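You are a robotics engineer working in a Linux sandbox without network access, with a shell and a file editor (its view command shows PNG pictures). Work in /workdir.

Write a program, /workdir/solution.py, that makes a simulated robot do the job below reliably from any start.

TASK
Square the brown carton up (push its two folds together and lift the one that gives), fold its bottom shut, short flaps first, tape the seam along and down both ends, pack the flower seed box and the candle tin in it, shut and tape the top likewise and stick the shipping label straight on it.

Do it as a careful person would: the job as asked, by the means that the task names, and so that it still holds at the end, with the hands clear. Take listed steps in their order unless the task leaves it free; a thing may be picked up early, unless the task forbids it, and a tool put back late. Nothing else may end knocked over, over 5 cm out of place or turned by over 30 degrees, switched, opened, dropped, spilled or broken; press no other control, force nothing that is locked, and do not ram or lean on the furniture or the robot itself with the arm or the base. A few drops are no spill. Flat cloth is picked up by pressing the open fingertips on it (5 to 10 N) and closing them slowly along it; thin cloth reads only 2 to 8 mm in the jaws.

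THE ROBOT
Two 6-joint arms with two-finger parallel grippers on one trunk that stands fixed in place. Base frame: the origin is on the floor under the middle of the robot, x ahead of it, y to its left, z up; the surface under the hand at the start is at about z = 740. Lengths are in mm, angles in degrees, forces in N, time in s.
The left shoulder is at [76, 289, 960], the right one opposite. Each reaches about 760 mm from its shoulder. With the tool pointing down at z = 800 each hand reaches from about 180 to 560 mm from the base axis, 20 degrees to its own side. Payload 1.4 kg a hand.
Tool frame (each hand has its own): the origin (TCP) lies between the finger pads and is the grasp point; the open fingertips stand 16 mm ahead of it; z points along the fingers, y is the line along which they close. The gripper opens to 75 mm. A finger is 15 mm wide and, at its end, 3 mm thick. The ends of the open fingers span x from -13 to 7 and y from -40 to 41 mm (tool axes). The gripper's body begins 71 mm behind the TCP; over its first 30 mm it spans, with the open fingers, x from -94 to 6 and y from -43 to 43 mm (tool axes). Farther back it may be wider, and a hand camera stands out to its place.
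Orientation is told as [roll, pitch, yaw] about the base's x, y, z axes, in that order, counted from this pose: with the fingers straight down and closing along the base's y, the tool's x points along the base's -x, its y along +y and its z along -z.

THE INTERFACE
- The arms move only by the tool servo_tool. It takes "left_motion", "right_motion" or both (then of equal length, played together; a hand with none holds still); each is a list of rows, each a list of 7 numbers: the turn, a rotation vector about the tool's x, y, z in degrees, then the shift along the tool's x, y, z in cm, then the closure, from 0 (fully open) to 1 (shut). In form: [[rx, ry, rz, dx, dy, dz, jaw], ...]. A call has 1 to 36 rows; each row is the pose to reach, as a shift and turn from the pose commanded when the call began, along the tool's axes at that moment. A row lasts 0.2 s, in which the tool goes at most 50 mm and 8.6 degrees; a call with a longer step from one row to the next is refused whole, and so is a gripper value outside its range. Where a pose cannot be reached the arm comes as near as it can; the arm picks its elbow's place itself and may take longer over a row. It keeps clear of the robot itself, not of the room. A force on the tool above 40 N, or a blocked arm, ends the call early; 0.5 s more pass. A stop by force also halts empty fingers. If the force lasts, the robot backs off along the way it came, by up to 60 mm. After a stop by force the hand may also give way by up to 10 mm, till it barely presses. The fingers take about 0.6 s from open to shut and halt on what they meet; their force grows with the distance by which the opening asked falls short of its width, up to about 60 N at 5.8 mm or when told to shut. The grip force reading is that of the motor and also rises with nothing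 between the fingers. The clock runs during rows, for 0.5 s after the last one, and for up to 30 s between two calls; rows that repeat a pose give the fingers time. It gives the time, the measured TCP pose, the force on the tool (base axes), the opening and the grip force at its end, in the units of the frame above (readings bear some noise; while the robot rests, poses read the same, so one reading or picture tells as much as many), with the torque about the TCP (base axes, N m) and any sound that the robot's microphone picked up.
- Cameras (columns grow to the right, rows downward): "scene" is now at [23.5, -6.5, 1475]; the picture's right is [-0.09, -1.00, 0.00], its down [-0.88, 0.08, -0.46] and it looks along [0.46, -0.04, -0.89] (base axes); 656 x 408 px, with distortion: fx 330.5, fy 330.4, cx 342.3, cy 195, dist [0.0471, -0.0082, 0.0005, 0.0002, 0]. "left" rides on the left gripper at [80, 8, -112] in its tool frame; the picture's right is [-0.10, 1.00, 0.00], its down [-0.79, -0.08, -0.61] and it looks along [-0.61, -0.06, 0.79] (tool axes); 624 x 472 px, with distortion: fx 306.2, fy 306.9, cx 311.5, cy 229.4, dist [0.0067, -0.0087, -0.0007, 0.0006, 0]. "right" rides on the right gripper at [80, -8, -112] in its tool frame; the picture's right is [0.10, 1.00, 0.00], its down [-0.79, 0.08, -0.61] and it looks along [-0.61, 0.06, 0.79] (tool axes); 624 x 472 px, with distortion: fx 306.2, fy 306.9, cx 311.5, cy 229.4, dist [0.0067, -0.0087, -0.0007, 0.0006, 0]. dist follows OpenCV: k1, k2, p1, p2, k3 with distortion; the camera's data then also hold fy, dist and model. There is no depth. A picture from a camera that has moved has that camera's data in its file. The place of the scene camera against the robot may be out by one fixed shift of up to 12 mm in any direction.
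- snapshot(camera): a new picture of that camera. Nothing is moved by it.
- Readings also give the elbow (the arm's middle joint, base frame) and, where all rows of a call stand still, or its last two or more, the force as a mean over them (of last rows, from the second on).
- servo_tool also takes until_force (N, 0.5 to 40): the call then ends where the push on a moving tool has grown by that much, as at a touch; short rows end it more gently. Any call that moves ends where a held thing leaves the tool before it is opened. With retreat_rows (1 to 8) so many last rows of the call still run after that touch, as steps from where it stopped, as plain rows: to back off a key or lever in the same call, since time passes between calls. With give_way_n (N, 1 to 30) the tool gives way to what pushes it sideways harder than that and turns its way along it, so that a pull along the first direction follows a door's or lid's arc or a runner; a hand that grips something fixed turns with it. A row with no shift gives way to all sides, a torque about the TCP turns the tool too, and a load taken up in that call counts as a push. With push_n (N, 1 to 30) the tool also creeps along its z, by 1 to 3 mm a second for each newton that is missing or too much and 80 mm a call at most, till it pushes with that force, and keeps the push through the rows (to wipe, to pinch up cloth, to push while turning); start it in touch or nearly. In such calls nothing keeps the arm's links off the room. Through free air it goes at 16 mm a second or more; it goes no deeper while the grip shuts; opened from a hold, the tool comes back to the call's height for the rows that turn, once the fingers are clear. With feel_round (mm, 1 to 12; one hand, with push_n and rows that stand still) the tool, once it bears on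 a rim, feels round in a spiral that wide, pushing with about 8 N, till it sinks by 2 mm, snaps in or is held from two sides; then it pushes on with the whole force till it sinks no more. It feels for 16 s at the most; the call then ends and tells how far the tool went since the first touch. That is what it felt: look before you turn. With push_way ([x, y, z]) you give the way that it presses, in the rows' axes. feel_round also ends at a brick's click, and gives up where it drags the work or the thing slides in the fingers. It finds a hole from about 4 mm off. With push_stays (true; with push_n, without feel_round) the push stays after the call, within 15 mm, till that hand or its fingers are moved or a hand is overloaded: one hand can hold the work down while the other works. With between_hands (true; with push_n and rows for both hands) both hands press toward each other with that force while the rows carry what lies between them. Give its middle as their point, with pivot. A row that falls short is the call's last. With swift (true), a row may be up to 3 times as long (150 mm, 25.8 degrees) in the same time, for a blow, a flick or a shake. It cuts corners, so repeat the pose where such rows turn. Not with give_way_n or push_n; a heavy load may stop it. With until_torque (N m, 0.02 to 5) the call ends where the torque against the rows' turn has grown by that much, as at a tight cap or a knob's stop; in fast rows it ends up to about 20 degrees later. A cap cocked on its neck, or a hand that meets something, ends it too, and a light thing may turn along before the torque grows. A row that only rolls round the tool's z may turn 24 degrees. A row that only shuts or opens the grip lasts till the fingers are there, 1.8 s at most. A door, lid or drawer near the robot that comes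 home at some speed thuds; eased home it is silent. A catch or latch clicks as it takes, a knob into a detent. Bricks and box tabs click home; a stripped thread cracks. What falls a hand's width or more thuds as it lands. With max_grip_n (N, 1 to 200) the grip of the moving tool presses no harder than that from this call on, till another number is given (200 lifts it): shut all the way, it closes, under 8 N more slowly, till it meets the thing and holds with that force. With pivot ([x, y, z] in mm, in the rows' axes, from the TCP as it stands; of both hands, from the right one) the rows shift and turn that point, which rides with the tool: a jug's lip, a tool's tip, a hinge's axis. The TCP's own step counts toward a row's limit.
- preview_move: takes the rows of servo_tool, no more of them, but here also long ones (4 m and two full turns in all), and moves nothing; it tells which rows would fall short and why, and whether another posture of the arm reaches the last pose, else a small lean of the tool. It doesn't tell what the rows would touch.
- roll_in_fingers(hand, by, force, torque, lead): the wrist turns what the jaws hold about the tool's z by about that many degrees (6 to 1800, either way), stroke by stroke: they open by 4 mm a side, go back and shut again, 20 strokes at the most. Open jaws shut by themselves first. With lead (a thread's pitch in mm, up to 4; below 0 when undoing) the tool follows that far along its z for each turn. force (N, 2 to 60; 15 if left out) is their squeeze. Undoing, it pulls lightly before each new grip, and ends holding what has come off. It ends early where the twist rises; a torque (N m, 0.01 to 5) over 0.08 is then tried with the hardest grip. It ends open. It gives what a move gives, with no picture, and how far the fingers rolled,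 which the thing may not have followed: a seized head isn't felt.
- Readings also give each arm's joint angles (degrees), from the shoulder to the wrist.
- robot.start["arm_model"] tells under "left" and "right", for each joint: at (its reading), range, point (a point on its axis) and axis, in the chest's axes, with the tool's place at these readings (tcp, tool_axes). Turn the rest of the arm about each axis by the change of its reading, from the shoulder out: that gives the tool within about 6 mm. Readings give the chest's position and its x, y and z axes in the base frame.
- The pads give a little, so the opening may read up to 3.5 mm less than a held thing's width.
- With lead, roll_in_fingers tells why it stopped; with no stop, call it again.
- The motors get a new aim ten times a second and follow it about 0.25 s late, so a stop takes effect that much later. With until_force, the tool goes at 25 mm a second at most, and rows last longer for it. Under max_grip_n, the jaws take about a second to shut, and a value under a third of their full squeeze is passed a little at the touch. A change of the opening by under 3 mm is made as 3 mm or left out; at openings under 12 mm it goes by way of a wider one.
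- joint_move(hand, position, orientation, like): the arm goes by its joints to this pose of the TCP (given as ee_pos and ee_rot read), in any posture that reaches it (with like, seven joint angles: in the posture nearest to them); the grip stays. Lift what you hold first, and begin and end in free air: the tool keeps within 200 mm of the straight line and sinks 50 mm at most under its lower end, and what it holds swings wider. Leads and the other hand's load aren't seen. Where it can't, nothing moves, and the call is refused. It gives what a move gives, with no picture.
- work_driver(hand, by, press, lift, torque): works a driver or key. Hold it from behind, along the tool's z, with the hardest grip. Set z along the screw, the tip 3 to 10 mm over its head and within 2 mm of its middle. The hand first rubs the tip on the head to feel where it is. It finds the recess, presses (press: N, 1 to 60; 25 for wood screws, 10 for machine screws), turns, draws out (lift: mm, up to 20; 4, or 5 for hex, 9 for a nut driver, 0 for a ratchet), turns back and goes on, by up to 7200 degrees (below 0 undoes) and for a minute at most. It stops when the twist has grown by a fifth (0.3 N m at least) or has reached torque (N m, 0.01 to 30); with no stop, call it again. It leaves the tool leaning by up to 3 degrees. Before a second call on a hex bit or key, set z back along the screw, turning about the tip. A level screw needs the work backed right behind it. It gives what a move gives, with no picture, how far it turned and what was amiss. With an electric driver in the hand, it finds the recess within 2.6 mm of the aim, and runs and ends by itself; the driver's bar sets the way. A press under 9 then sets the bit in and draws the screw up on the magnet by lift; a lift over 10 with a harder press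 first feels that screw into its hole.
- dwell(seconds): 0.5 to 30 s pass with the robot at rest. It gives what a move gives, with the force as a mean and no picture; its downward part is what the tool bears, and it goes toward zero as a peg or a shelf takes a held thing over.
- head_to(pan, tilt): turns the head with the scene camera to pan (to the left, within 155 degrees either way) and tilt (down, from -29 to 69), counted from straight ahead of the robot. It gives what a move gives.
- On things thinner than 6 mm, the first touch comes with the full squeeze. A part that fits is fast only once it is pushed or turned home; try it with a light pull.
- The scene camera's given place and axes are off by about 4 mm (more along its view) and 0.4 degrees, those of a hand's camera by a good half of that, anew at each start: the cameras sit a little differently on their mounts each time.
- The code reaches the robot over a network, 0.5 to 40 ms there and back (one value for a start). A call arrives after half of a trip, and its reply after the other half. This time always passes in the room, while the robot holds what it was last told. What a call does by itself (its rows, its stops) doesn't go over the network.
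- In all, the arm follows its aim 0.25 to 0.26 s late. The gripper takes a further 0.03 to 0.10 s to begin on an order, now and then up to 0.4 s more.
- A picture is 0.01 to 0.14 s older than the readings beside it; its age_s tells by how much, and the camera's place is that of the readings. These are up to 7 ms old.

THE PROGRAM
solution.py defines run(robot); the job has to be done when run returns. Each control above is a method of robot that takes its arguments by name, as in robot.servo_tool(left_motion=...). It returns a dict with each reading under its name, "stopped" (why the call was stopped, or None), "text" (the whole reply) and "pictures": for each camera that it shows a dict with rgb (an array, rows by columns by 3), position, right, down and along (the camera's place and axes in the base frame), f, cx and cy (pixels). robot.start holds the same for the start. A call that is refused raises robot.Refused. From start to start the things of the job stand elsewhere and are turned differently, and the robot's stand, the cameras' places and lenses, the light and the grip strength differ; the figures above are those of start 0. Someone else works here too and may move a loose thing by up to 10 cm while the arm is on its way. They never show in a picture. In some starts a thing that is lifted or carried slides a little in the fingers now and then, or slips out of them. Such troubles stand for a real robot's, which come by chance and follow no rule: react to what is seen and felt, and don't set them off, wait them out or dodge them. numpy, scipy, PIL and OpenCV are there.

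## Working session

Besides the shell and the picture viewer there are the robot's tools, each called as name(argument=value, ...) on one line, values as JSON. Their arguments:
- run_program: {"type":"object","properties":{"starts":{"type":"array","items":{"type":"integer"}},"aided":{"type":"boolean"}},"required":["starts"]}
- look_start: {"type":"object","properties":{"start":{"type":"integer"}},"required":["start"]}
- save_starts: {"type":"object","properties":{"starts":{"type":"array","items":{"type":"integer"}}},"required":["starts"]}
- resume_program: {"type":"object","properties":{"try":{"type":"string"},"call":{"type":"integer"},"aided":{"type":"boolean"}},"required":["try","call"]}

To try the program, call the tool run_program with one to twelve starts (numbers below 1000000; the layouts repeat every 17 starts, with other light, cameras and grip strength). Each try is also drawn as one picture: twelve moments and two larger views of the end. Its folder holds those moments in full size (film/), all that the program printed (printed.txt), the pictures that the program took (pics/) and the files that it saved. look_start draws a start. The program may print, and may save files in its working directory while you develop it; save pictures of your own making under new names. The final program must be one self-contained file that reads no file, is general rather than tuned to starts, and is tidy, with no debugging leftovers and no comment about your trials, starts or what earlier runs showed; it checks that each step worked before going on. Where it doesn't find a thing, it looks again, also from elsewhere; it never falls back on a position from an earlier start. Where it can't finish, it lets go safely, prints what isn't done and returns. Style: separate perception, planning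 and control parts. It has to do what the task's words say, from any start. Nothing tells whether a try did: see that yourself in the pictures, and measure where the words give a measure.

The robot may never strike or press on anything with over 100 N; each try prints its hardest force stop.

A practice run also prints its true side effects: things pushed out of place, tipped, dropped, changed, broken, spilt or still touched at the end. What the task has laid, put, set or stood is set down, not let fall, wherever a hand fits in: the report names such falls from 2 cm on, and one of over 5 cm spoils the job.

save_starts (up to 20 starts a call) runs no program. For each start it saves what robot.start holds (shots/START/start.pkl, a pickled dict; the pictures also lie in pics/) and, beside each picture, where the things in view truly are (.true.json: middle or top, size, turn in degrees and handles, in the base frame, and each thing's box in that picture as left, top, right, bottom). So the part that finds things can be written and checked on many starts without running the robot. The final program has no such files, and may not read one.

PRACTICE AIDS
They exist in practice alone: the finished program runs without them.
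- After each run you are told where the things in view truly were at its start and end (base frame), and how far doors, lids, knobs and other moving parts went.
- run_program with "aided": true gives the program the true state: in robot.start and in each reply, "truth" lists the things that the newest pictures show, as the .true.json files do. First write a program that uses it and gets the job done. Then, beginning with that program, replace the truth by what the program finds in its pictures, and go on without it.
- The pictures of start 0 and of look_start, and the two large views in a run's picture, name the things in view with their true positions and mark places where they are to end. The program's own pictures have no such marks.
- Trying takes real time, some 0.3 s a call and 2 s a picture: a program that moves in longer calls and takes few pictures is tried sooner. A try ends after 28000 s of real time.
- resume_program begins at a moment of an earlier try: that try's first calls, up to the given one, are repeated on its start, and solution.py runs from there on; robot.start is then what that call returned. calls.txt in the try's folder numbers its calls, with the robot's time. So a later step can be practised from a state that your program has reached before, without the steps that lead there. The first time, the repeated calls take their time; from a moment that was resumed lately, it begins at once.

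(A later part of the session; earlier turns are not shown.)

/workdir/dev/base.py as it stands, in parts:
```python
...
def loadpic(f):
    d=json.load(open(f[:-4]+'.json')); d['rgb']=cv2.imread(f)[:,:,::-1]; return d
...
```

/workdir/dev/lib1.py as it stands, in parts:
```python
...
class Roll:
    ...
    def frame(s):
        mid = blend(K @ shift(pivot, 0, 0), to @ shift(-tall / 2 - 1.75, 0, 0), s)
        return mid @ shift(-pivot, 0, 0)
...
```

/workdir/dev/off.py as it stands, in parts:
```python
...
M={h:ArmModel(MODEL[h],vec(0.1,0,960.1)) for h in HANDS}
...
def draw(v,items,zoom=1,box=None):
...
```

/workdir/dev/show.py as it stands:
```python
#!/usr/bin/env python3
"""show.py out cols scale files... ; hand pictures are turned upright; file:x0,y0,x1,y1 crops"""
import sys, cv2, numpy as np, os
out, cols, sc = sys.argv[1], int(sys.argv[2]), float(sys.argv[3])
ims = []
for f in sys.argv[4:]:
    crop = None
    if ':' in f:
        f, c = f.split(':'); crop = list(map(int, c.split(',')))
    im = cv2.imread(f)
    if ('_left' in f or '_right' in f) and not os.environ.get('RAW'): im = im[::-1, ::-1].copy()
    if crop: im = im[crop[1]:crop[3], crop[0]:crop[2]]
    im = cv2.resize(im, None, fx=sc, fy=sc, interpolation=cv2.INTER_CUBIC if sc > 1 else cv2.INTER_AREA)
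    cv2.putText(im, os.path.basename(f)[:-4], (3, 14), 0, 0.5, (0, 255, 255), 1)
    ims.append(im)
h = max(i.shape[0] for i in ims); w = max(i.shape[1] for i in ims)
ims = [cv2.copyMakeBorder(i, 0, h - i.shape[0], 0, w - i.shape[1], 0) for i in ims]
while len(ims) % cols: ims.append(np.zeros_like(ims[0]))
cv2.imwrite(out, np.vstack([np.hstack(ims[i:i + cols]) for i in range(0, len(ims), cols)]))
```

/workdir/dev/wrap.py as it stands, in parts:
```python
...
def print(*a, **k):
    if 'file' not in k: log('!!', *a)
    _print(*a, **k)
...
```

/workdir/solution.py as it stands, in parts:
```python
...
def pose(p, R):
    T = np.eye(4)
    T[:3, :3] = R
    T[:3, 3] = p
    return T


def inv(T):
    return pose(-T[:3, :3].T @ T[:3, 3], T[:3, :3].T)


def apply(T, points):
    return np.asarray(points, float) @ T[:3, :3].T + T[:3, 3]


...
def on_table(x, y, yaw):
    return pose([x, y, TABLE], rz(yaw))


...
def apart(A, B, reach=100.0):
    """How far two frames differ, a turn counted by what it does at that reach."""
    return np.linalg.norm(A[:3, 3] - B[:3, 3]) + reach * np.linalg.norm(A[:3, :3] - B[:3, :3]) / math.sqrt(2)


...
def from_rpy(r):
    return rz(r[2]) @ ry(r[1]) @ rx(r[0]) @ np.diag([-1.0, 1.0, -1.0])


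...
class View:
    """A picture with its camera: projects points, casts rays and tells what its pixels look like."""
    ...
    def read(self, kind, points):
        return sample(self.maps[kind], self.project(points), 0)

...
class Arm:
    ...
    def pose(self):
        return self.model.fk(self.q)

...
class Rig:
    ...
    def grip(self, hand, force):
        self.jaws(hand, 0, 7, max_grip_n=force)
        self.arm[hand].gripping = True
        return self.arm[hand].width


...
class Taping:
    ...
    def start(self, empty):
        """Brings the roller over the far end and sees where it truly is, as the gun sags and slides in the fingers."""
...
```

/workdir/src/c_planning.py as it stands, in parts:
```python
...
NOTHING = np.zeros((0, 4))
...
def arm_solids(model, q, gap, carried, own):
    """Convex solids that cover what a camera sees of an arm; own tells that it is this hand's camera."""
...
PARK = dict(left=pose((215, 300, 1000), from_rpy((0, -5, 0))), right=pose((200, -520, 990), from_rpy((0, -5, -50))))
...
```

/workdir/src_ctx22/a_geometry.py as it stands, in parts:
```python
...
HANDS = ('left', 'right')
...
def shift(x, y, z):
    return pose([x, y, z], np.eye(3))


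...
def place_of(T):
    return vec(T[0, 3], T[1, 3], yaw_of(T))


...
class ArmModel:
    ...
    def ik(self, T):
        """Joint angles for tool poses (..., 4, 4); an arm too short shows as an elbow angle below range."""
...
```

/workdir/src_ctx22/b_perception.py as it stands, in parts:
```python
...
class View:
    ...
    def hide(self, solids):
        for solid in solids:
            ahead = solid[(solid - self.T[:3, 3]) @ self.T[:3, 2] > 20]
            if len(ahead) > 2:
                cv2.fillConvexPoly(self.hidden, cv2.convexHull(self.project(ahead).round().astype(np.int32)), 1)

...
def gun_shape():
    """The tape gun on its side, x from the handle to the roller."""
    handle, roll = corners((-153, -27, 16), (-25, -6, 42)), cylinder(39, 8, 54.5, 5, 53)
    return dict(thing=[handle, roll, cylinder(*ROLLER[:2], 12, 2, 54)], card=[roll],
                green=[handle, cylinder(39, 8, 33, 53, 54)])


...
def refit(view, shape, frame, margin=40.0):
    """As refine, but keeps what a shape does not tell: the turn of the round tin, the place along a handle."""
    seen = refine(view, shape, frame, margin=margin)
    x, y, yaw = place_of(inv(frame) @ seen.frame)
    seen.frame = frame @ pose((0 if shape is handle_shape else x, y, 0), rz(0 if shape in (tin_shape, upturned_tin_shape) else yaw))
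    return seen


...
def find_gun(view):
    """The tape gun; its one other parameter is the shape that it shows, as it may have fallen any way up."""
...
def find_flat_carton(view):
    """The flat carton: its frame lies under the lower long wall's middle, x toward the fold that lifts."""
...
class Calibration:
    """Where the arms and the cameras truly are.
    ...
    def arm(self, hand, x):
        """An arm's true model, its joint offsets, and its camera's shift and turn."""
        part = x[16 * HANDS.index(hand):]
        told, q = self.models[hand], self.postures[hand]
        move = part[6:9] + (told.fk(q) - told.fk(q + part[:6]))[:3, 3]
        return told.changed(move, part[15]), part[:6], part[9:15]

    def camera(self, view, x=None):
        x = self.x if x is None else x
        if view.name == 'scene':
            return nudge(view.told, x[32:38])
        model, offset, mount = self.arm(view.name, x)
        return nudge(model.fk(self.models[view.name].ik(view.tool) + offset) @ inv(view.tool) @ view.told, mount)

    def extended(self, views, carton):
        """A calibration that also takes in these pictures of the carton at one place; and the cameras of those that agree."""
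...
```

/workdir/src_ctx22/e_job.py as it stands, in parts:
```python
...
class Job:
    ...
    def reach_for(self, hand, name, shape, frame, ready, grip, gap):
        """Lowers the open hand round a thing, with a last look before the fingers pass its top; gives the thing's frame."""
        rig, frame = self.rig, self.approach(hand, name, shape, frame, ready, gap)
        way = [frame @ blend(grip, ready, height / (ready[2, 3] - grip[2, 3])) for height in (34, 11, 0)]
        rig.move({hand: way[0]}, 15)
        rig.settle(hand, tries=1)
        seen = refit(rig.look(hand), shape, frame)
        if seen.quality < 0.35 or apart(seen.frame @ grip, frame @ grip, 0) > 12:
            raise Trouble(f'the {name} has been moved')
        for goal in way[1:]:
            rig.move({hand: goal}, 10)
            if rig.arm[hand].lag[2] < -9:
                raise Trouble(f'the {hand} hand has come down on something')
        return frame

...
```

```bash
cd /workdir && grep -n "^class Rig" -A16 solution.py; cat > tmp/mount.py <<'E'
exec(open('/workdir/dev/off.py').read())
for f in sorted(glob.glob('/workdir/shots/*/start.pkl'))[:4]:
    s=pickle.load(open(f,'rb'))
    T=pose(s['right_ee_pos'],from_rpy(s['right_ee_rot']))
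    m=inv(T)@View(s['pictures']['right'],'right').told
    print(f,m[:3,3],m[:3,2]*100, s['chest position'])
E
python3 tmp/mount.py; sed -n 2401,2410p solution.py; sed -n 2376,2379p solution.py; sed -n 571,589p solution.py; nproc
```

```text
1763:class Rig:
1764-    """Moves both arms along paths of true poses, and takes pictures."""
1765-
1766-    def __init__(self, robot):
1767-        self.robot = robot
1768-        self.arm = {hand: Arm(hand, robot.start) for hand in HANDS}
1769-        self.left, self.right = self.arm['left'], self.arm['right']
1770-        self.calibration = Calibration({hand: arm.told for hand, arm in self.arm.items()})
1771-        self.sounds = []
1772-
1773-    def take(self, reply):
1774-        self.sounds += str(reply.get('heard') or '').replace(',', ' ').split()
1775-        for arm in self.arm.values():
1776-            arm.update(reply)
1777-        return reply
1778-
1779-    def dwell(self, seconds):
/workdir/shots/0/start.pkl [  79.5   -8.1 -112.3] [-61.1   6.   79. ] [0.1, 0.0, 960.1]
/workdir/shots/1/start.pkl [  79.7   -7.7 -112.5] [-61.    5.9  79. ] [-0.0, -0.1, 960.0]
/workdir/shots/10/start.pkl [  79.7   -7.8 -112.5] [-61.    6.1  79. ] [-0.2, 0.1, 960.0]
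/workdir/shots/1000/start.pkl [  79.7   -7.5 -112.6] [-60.9   5.9  79.1] [0.2, 0.0, 959.8]
    def pick(self, hand, item, grip, gap):
        rig = self.rig
        item.tried.append(item.frame @ grip)
        item.frame = self.reach_for(hand, item.name, item.shape, item.frame, above(grip), grip, gap)
        if not -7.5 < rig.grip(hand, item.force) - item.size[1] < 4.5 + 15 * abs(grip[2, 1]):
            raise Trouble(f'the {item.name} is not between the fingers')
        self.holding[hand], item.tried = (item, item.stand_up(grip)), []
        rig.arm[hand].carry(carried_balls(grip, item.balls()))
        rig.move({hand: shift(0, 0, 100) @ item.frame @ grip}, 15)

    def find_item(self, item):
        seen = self.find(item.name, item.find)
        item.frame, item.shape = seen.frame, seen.extra[0]

def refine(view, shape, frame, extra=(), spread=(), margin=40.0):
    """Fits a shape's place on the table, and its other parameters, from a guess nearby."""
    start, scale = np.r_[0.0, 0.0, 0.0, extra], np.r_[8.0, 8.0, 5.0, spread]
    match = Match(view, lambda: shape(*extra), frame, margin)
    fixed = shape(*extra)
    weight = 0.001 * max(match.score(fixed, frame), 1.0)

    def state(y):
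        x = start + y * scale
        return shape(*x[3:]) if len(extra) else fixed, frame @ pose((x[0], x[1], 0), rz(x[2]))

    y = np.zeros(len(start))
    for width in (1.5, -0.5):
        y = minimize(lambda y: weight * (y[3:] @ y[3:]) - match.score(*state(y)), y, method='Nelder-Mead',
                     options=dict(initial_simplex=y + np.vstack([0 * y, width * np.eye(len(y))]),
                                  xatol=0.03, fatol=np.inf, maxfev=60 * len(y))).x
    return Seen(state(y)[1], (start + y * scale)[3:], match.quality(*state(y)), match.score(*state(y)) / match.zoom ** 2)


2
```

```bash
cd /workdir && cat > dev/replay_gun.py <<'E'
exec(open('/workdir/dev/off.py').read())
import re
MOUNT={}
for h in HANDS:
    ms=[]
    for f in sorted(glob.glob('/workdir/shots/*/start.pkl'))[:12]:
        s=pickle.load(open(f,'rb'))
        ms.append(inv(pose(s[h+'_ee_pos'],from_rpy(s[h+'_ee_rot'])))@View(s['pictures'][h],h).told)
    m=np.mean(ms,0); U,_,Vt=np.linalg.svd(m[:3,:3]); m[:3,:3]=U@Vt; MOUNT[h]=m
def load(f,cal,gap=75):
    n=os.path.basename(f)[:-4].split('_')[1]; v=View(loadpic(f),n)
    if n!='scene': v.tool=v.told@inv(MOUNT[n])
    v.T=cal.camera(v)
    for h in HANDS:
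        model,off,_=cal.arm(h,cal.x)
        if n==h: v.hide(arm_solids(model,M[h].ik(v.tool)+off,gap,NOTHING,True))
        else: v.hide(arm_solids(model,model.ik(PARK[h]),40,NOTHING,False))
    return v
def files(run):
    fs=sorted(glob.glob(f'/workdir/runs/{run}/pics/*.png'),key=lambda f:int(os.path.basename(f).split('_')[0]))[3:]
    return fs,''.join(os.path.basename(f).split('_')[1][0] for f in fs)
def calibration(run):
    cal=Calibration(M); c=f'/workdir/tmp/cal_{run}.npy'
    if os.path.exists(c): cal.x=np.load(c); return cal
    fs,kinds=files(run)
    for m in re.finditer('l{3,}r{3,}s',kinds):
        vs=[load(f,cal) for f in fs[m.start():m.end()]]
        cal,_=cal.extended(vs[-1:]+vs[:-1],find_flat_carton(vs[-1]).frame)
    np.save(c,cal.x); return cal
def looks(run):
    cal=calibration(run); fs,kinds=files(run)
    for m in re.finditer('srr(?=s)',kinds):
        a,b,c=fs[m.start():m.end()]
        if int(os.path.basename(a).split('_')[0])<350: continue
        yield os.path.basename(c),load(a,cal),load(b,cal,55),load(c,cal,55)
if __name__=='__main__':
    for run in sys.argv[1:]:
        tiles=[]
        for name,a,b,c in looks(run):
            g=find_gun(a); s1=refit(b,gun_shape,g.frame,60); s2=refit(c,gun_shape,s1.frame)
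            tool=inv(s1.frame)@c.T@inv(MOUNT['right']); grip=shift(tool[0,3]+8,-16.5,24)
            print(run,name,'tool',tool[:3,3],'roll %.0f'%np.degrees(np.arcsin(tool[2,1])),'q %.2f %.2f %.2f'%(g.quality,s1.quality,s2.quality),
                  'd1',np.array(place_of(inv(g.frame)@s1.frame)),'d2',np.array(place_of(inv(s1.frame@grip)@s2.frame@grip)),flush=True)
            tiles.append(np.hstack([draw(b,[(gun_shape(),s1.frame)],0.7),draw(c,[(gun_shape(),s1.frame)],0.7),draw(c,[(gun_shape(),s2.frame)],0.7)]))
        cv2.imwrite(f'/workdir/tmp/gun_{run}.png',np.vstack(tiles[:4])[...,::-1])
E
time python3 dev/replay_gun.py 159_start223
```

```text
159_start223 478_right.png tool [-64.7 -16.1  65. ] roll -22 q 0.72 0.77 0.64 d1 [ 9.  -0.7 -0.6] d2 [10.7  1.1 -0.9]
159_start223 497_right.png tool [-63.8 -16.2  65. ] roll -22 q 0.72 0.80 0.66 d1 [ 8.3  1.  -0.6] d2 [14.2 -1.  -1.3]
159_start223 520_right.png tool [-63.8 -16.8  65.1] roll -22 q 0.72 0.77 0.65 d1 [11.5  0.7 -0.5] d2 [12.9 -0.1 -1.1]
159_start223 563_right.png tool [-58.6 -12.8  52.1] roll 1 q 0.73 0.76 0.66 d1 [11.2 -1.  -0.3] d2 [-13.8  -3.4  -1.5]
159_start223 586_right.png tool [-58.8 -15.5  53.7] roll 0 q 0.72 0.74 0.64 d1 [14.  -0.7 -0.3] d2 [-11.2  -3.1  -0.2]
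159_start223 1094_right.png tool [-54.5 -20.6  60.4] roll -1 q 0.73 0.76 0.68 d1 [10.   1.  -0.3] d2 [-7.   0.7 -0.9]
real	0m10.981s
user	0m13.231s
sys	0m0.236s
```

View /workdir/tmp/gun_159_start223.png

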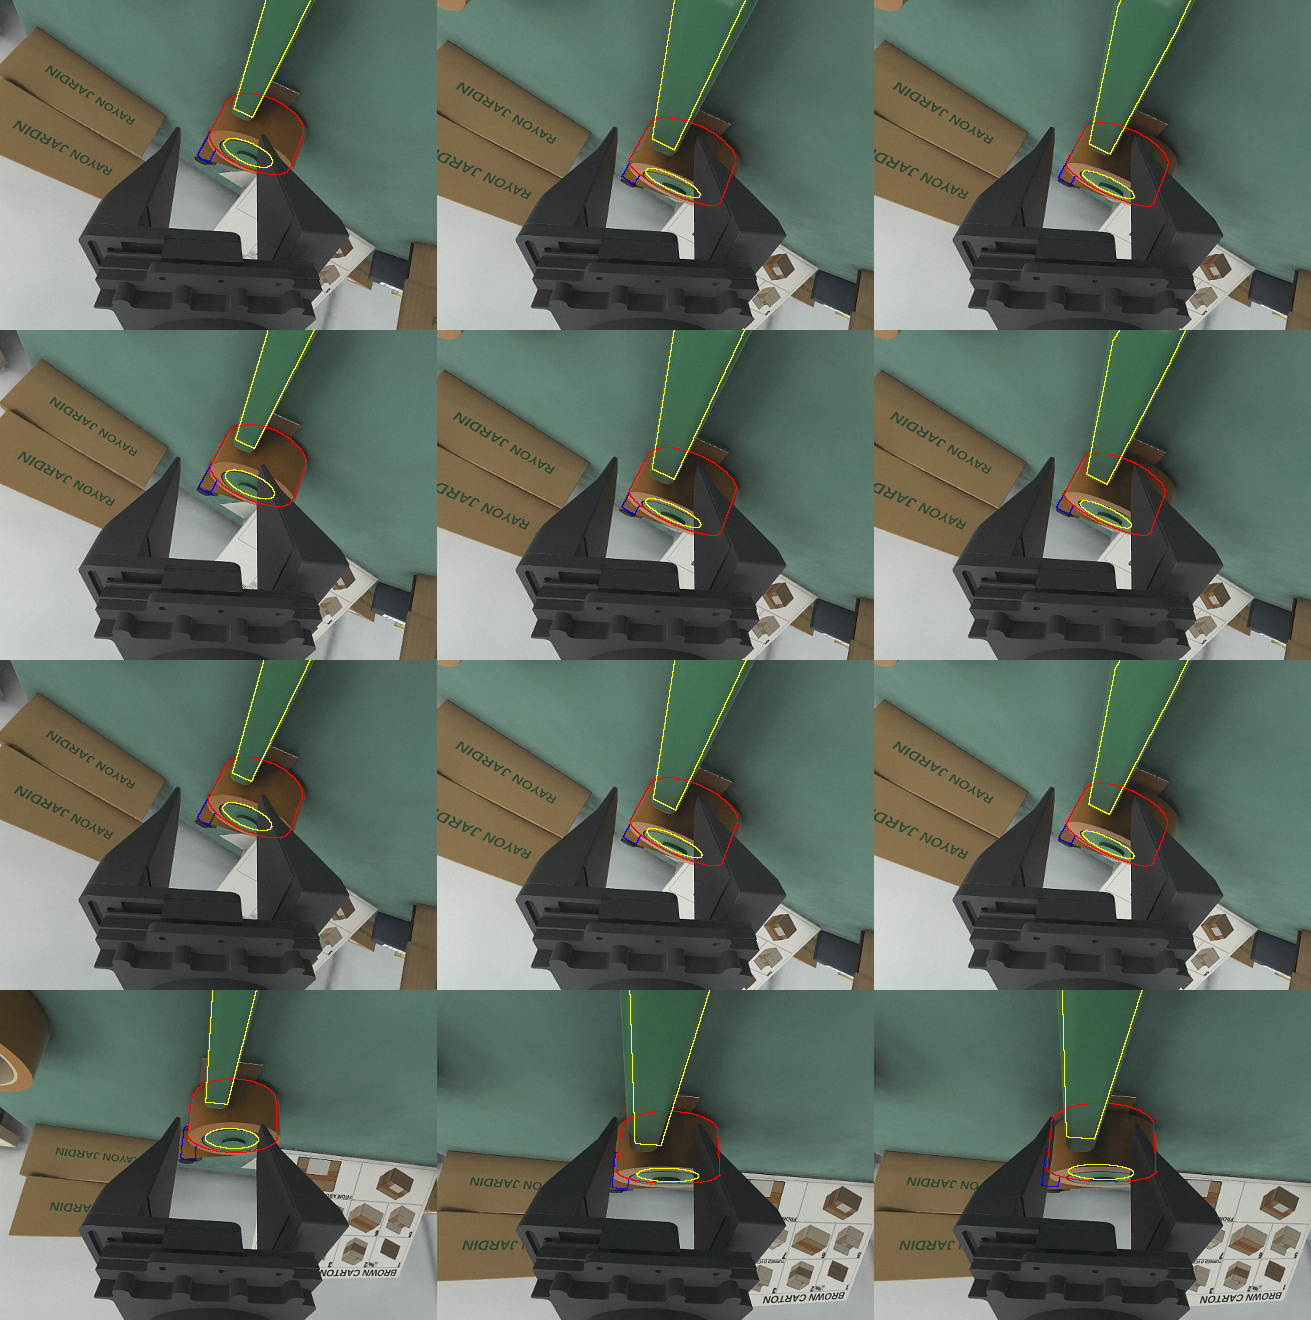

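```bash
cd /workdir && (OMP_NUM_THREADS=1 python3 dev/replay_gun.py $(cd runs; ls -d 159_start*) > tmp/rg1.txt 2>&1 & OMP_NUM_THREADS=1 python3 dev/replay_gun.py $(cd runs; ls -d 160_start*) > tmp/rg2.txt 2>&1; wait); cat tmp/rg1.txt tmp/rg2.txt | sed 's/tool \[[^]]*\]//; s/_right.png//; s/^1.._start//'
```

```text
222 515  roll -0 q 0.74 0.76 0.69 d1 [ 4.9 -0.1 -0. ] d2 [-1.7  2.2 -1. ]
222 1013  roll -0 q 0.74 0.75 0.67 d1 [ 4.9 -0.3  0.1] d2 [-0.6  2.  -1. ]
223 478  roll -22 q 0.72 0.77 0.64 d1 [ 9.  -0.7 -0.6] d2 [10.7  1.1 -0.9]
223 497  roll -22 q 0.72 0.80 0.66 d1 [ 8.3  1.  -0.6] d2 [14.2 -1.  -1.3]
223 520  roll -22 q 0.72 0.77 0.65 d1 [11.5  0.7 -0.5] d2 [12.9 -0.1 -1.1]
223 563  roll 1 q 0.73 0.76 0.66 d1 [11.2 -1.  -0.3] d2 [-13.8  -3.4  -1.5]
223 586  roll 0 q 0.72 0.74 0.64 d1 [14.  -0.7 -0.3] d2 [-11.2  -3.1  -0.2]
223 1094  roll -1 q 0.73 0.76 0.68 d1 [10.   1.  -0.3] d2 [-7.   0.7 -0.9]
224 483  roll -1 q 0.78 0.76 0.70 d1 [9.7 2.3 0.1] d2 [-7.   0.5 -1.1]
224 1022  roll -1 q 0.78 0.78 0.69 d1 [ 6.8  1.  -0.1] d2 [-2.4  1.5 -1. ]
225 558  roll -0 q 0.74 0.74 0.68 d1 [9.5 1.3 0.4] d2 [-5.  -1.2 -0.7]
225 606  roll 0 q 0.73 0.72 0.66 d1 [5.6 1.  0. ] d2 [-2.  -1.4 -0.3]
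225 1070  roll 0 q 0.74 0.75 0.67 d1 [8.1 0.4 0. ] d2 [-2.4 -0.9 -0.3]
226 522  roll -1 q 0.74 0.66 0.62 d1 [7.3 2.7 0.6] d2 [-3.3  0.3 -0.4]
226 549  roll -0 q 0.72 0.73 0.65 d1 [8.3 1.6 0.2] d2 [-4.8  0.4 -0.1]
226 1045  roll -1 q 0.71 0.73 0.68 d1 [9.  1.1 0.2] d2 [-6.8  0.5 -0.1]
226 1239  roll -45 q 0.73 -0.70 -0.70 d1 [ 0.  0. -0.] d2 [-0. -0. -0.]
227 452  roll -0 q 0.73 0.80 0.69 d1 [11.3  0.4  0.1] d2 [-1.3 -0.9 -0.2]
227 961  roll 0 q 0.74 0.80 0.70 d1 [12.7  0.1  0.2] d2 [-1.   1.1 -0. ]
228 413  roll -0 q 0.73 0.74 0.70 d1 [5.9 1.  0.9] d2 [-2.2 -0.2 -0.3]
228 898  roll -1 q 0.73 0.74 0.69 d1 [4.9 0.7 0.7] d2 [-3.2 -0.3 -0.9]
228 1062  roll -45 q 0.73 -0.70 -0.70 d1 [0. 0. 0.] d2 [-0. -0.  0.]
229 450  roll -1 q 0.78 0.77 0.66 d1 [13.   3.   0.1] d2 [-5.8 -1.5 -0.4]
229 928  roll -1 q 0.77 0.77 0.68 d1 [11.6  0.7 -0.3] d2 [-1.6  1.9 -0.3]
230 474  roll -1 q 0.75 0.79 0.69 d1 [9.  2.4 0.3] d2 [-5.2  0.5 -0.9]
230 969  roll 1 q 0.75 0.80 0.69 d1 [7.6 3.2 0.5] d2 [-2.7  0.2 -0.2]
231 498  roll -1 q 0.73 0.79 0.68 d1 [11.9  1.4 -0.1] d2 [-7.4  0.  -1.4]
231 1000  roll 1 q 0.73 0.78 0.66 d1 [12.5  1.2 -0.2] d2 [-6.   0.1 -0.4]
232 522  roll 0 q 0.71 0.78 0.70 d1 [6.4 1.5 0.3] d2 [-2.8  1.2 -0.2]
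232 1035  roll 0 q 0.70 0.76 0.70 d1 [7.4 2.2 0.4] d2 [-2.8  0.8 -0.2]
233 460  roll -0 q 0.71 0.81 0.70 d1 [ 3.2  0.5 -0.3] d2 [-0.9  1.6 -0.1]
233 499  roll -0 q 0.71 0.80 0.69 d1 [ 5.7  1.7 -0.1] d2 [-1.9  0.4 -0.3]
233 995  roll 0 q 0.72 0.81 0.69 d1 [3.8 2.5 0.1] d2 [-0.3  0.4 -0.3]
234 600  roll -0 q 0.77 0.73 0.70 d1 [12.8  1.5  0.1] d2 [-5.8  0.5 -0. ]
234 1060  roll 0 q 0.77 0.74 0.70 d1 [10.5  1.1 -0. ] d2 [-3.   0.8 -0.2]
235 625  roll -0 q 0.73 0.67 0.66 d1 [12.1  3.6  0.5] d2 [-2.5 -0.2 -0. ]
235 656  roll 0 q 0.72 0.74 0.68 d1 [11.3  3.9  0.8] d2 [-4.1 -0.1 -0.5]
235 1167  roll -0 q 0.71 0.73 0.69 d1 [13.6  2.9  0.2] d2 [-7.7  0.7 -0.1]
236 464  roll 0 q 0.70 0.74 0.68 d1 [-0.2 -2.   0.1] d2 [-2.2  1.1 -0.5]
236 1013  roll 0 q 0.70 0.74 0.70 d1 [-0.6 -1.9  0.2] d2 [-1.3  0.1 -0.4]
237 516  roll 0 q 0.74 0.75 0.68 d1 [ 8.4  1.7 -0.4] d2 [-6.7  1.8 -0. ]
237 1032  roll 0 q 0.75 0.75 0.68 d1 [ 7.4  3.9 -0. ] d2 [-7.7  0.  -0.2]
237 1206  roll -45 q 0.75 -0.70 -0.70 d1 [ 0.  0. -0.] d2 [ 0. -0. -0.]
238 509  roll 0 q 0.75 0.82 0.73 d1 [ 2.   0.6 -0.6] d2 [-1.6  1.2 -0.6]
238 1001  roll 0 q 0.75 0.82 0.73 d1 [ 3.5  1.5 -0.3] d2 [-1.1  1.2  0. ]
239 494  roll -1 q 0.73 0.76 0.69 d1 [6.4 1.1 0.2] d2 [-6.7 -0.3 -1.3]
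239 1015  roll -1 q 0.73 0.76 0.69 d1 [6.  0.7 0.1] d2 [-4.5  0.2 -1.3]
240 484  roll -22 q 0.76 0.79 0.62 d1 [12.4 -0.8 -0.5] d2 [-7.1  0.4 -0.6]
241 601  roll -1 q 0.74 0.77 0.70 d1 [6.4 1.1 0.3] d2 [-5.1 -1.6 -0.5]
241 1107  roll -0 q 0.74 0.77 0.72 d1 [ 5.2 -0.2  0.1] d2 [-2.4  0.8 -0.1]
```

```bash
cd /workdir && F=""; for r in 159_start227 160_start238 160_start240; do ls -v runs/$r/pics/*.png | xargs -n1 basename | sed 's/.png//' | sed -n 14,26p | tr '\n' ' '; echo; F="$F $(ls -v runs/$r/pics/*.png | sed -n 15,18p | tr '\n' ' ')"; done; python3 dev/show.py tmp/a.png 4 0.6 $F
```

```text
059_right 062_scene 070_left 076_left 102_scene 116_scene 130_scene 134_left 139_left 143_left 148_left 152_left 159_right 
060_right 063_scene 071_left 078_left 086_scene 092_left 100_left 126_scene 132_left 139_left 167_scene 181_scene 195_scene 
060_right 063_scene 076_left 080_left 089_scene 098_left 104_left 134_scene 144_scene 158_scene 162_left 168_left 172_left 
```

View /workdir/tmp/a.png

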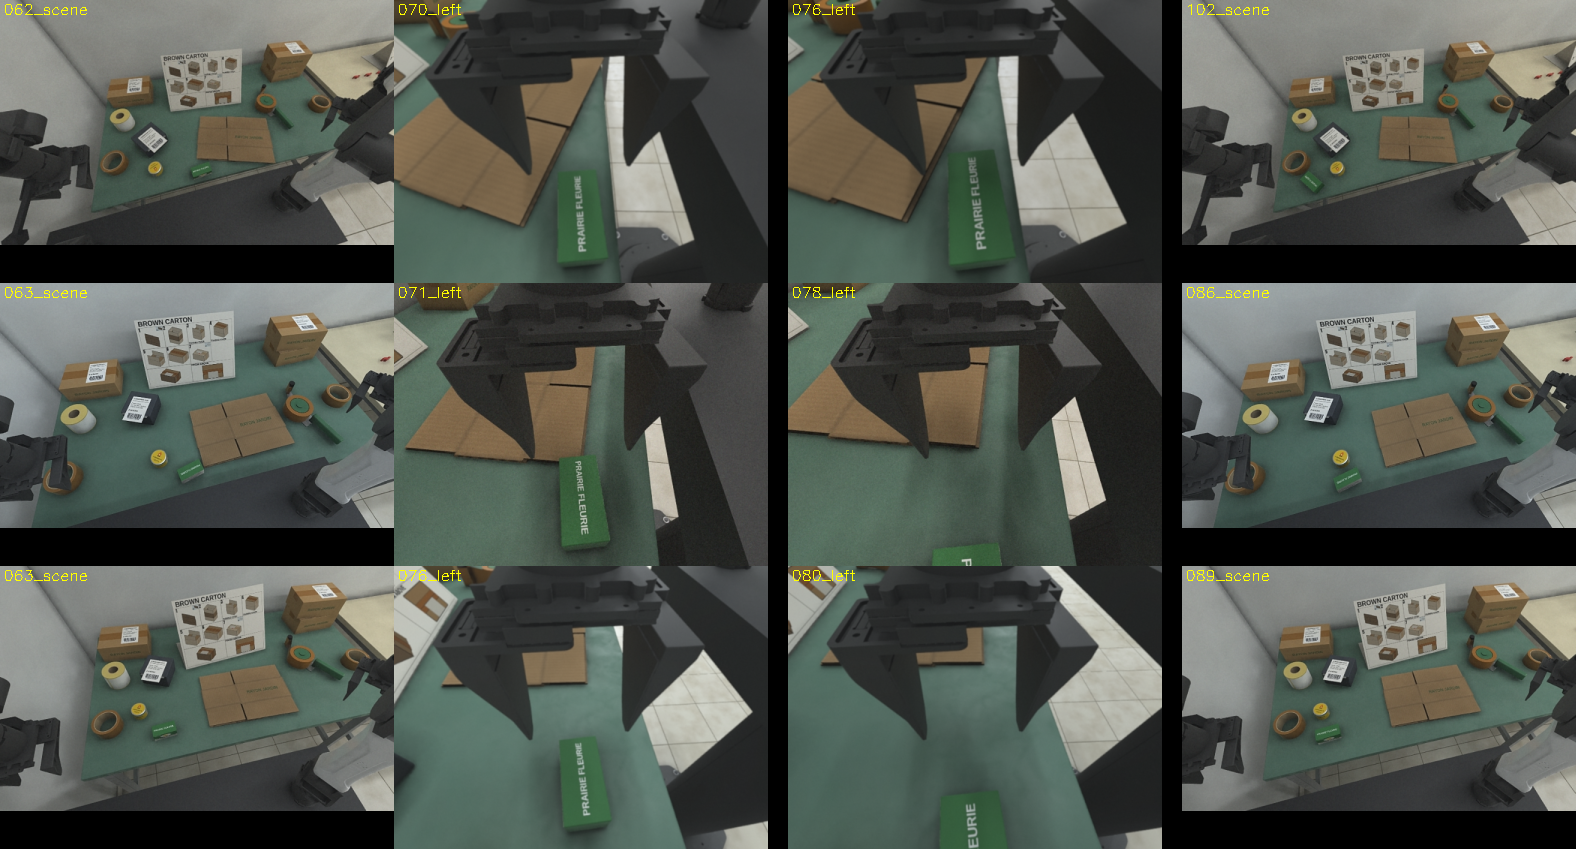

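```bash
cd /workdir && python3 - <<'E'
f='src/e_job.py'; s=open(f).read()
old="""        if seen.quality < 0.35 or apart(seen.frame @ grip, frame @ grip, 0) > 12:
"""
new="""        moved = apply(inv(frame) @ seen.frame, grip[:3, 3]) - grip[:3, 3]
        lengthwise = 20 if shape in (gun_shape, flipped_gun_shape) else 12  # the gun's handle lies along the line of sight
        if seen.quality < 0.35 or math.hypot(moved[0] / lengthwise, moved[1] / 12) > 1:
"""
assert s.count(old)==1; open(f,'w').write(s.replace(old,new))
E
dev/mk.sh final; python3 dev/names.py; awk 'length > 140' solution.py | wc -l; diff solution.py tmp/final_159.py; cp solution.py tmp/final_161.py; python3 -c "
import solution as s, numpy as np
f=s.on_table(500,-600,20); g=s.GUN_GRIP
print(s.apply(s.inv(f)@f@s.shift(14,3,0),g[:3,3])-g[:3,3])"
```

```text
stored only set()
0
2313,2315c2313
<         moved = apply(inv(frame) @ seen.frame, grip[:3, 3]) - grip[:3, 3]
<         lengthwise = 20 if shape in (gun_shape, flipped_gun_shape) else 12  # the gun's handle lies along the line of sight
<         if seen.quality < 0.35 or math.hypot(moved[0] / lengthwise, moved[1] / 12) > 1:
---
>         if seen.quality < 0.35 or apart(seen.frame @ grip, frame @ grip, 0) > 12:
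[14.  3.  0.]
```

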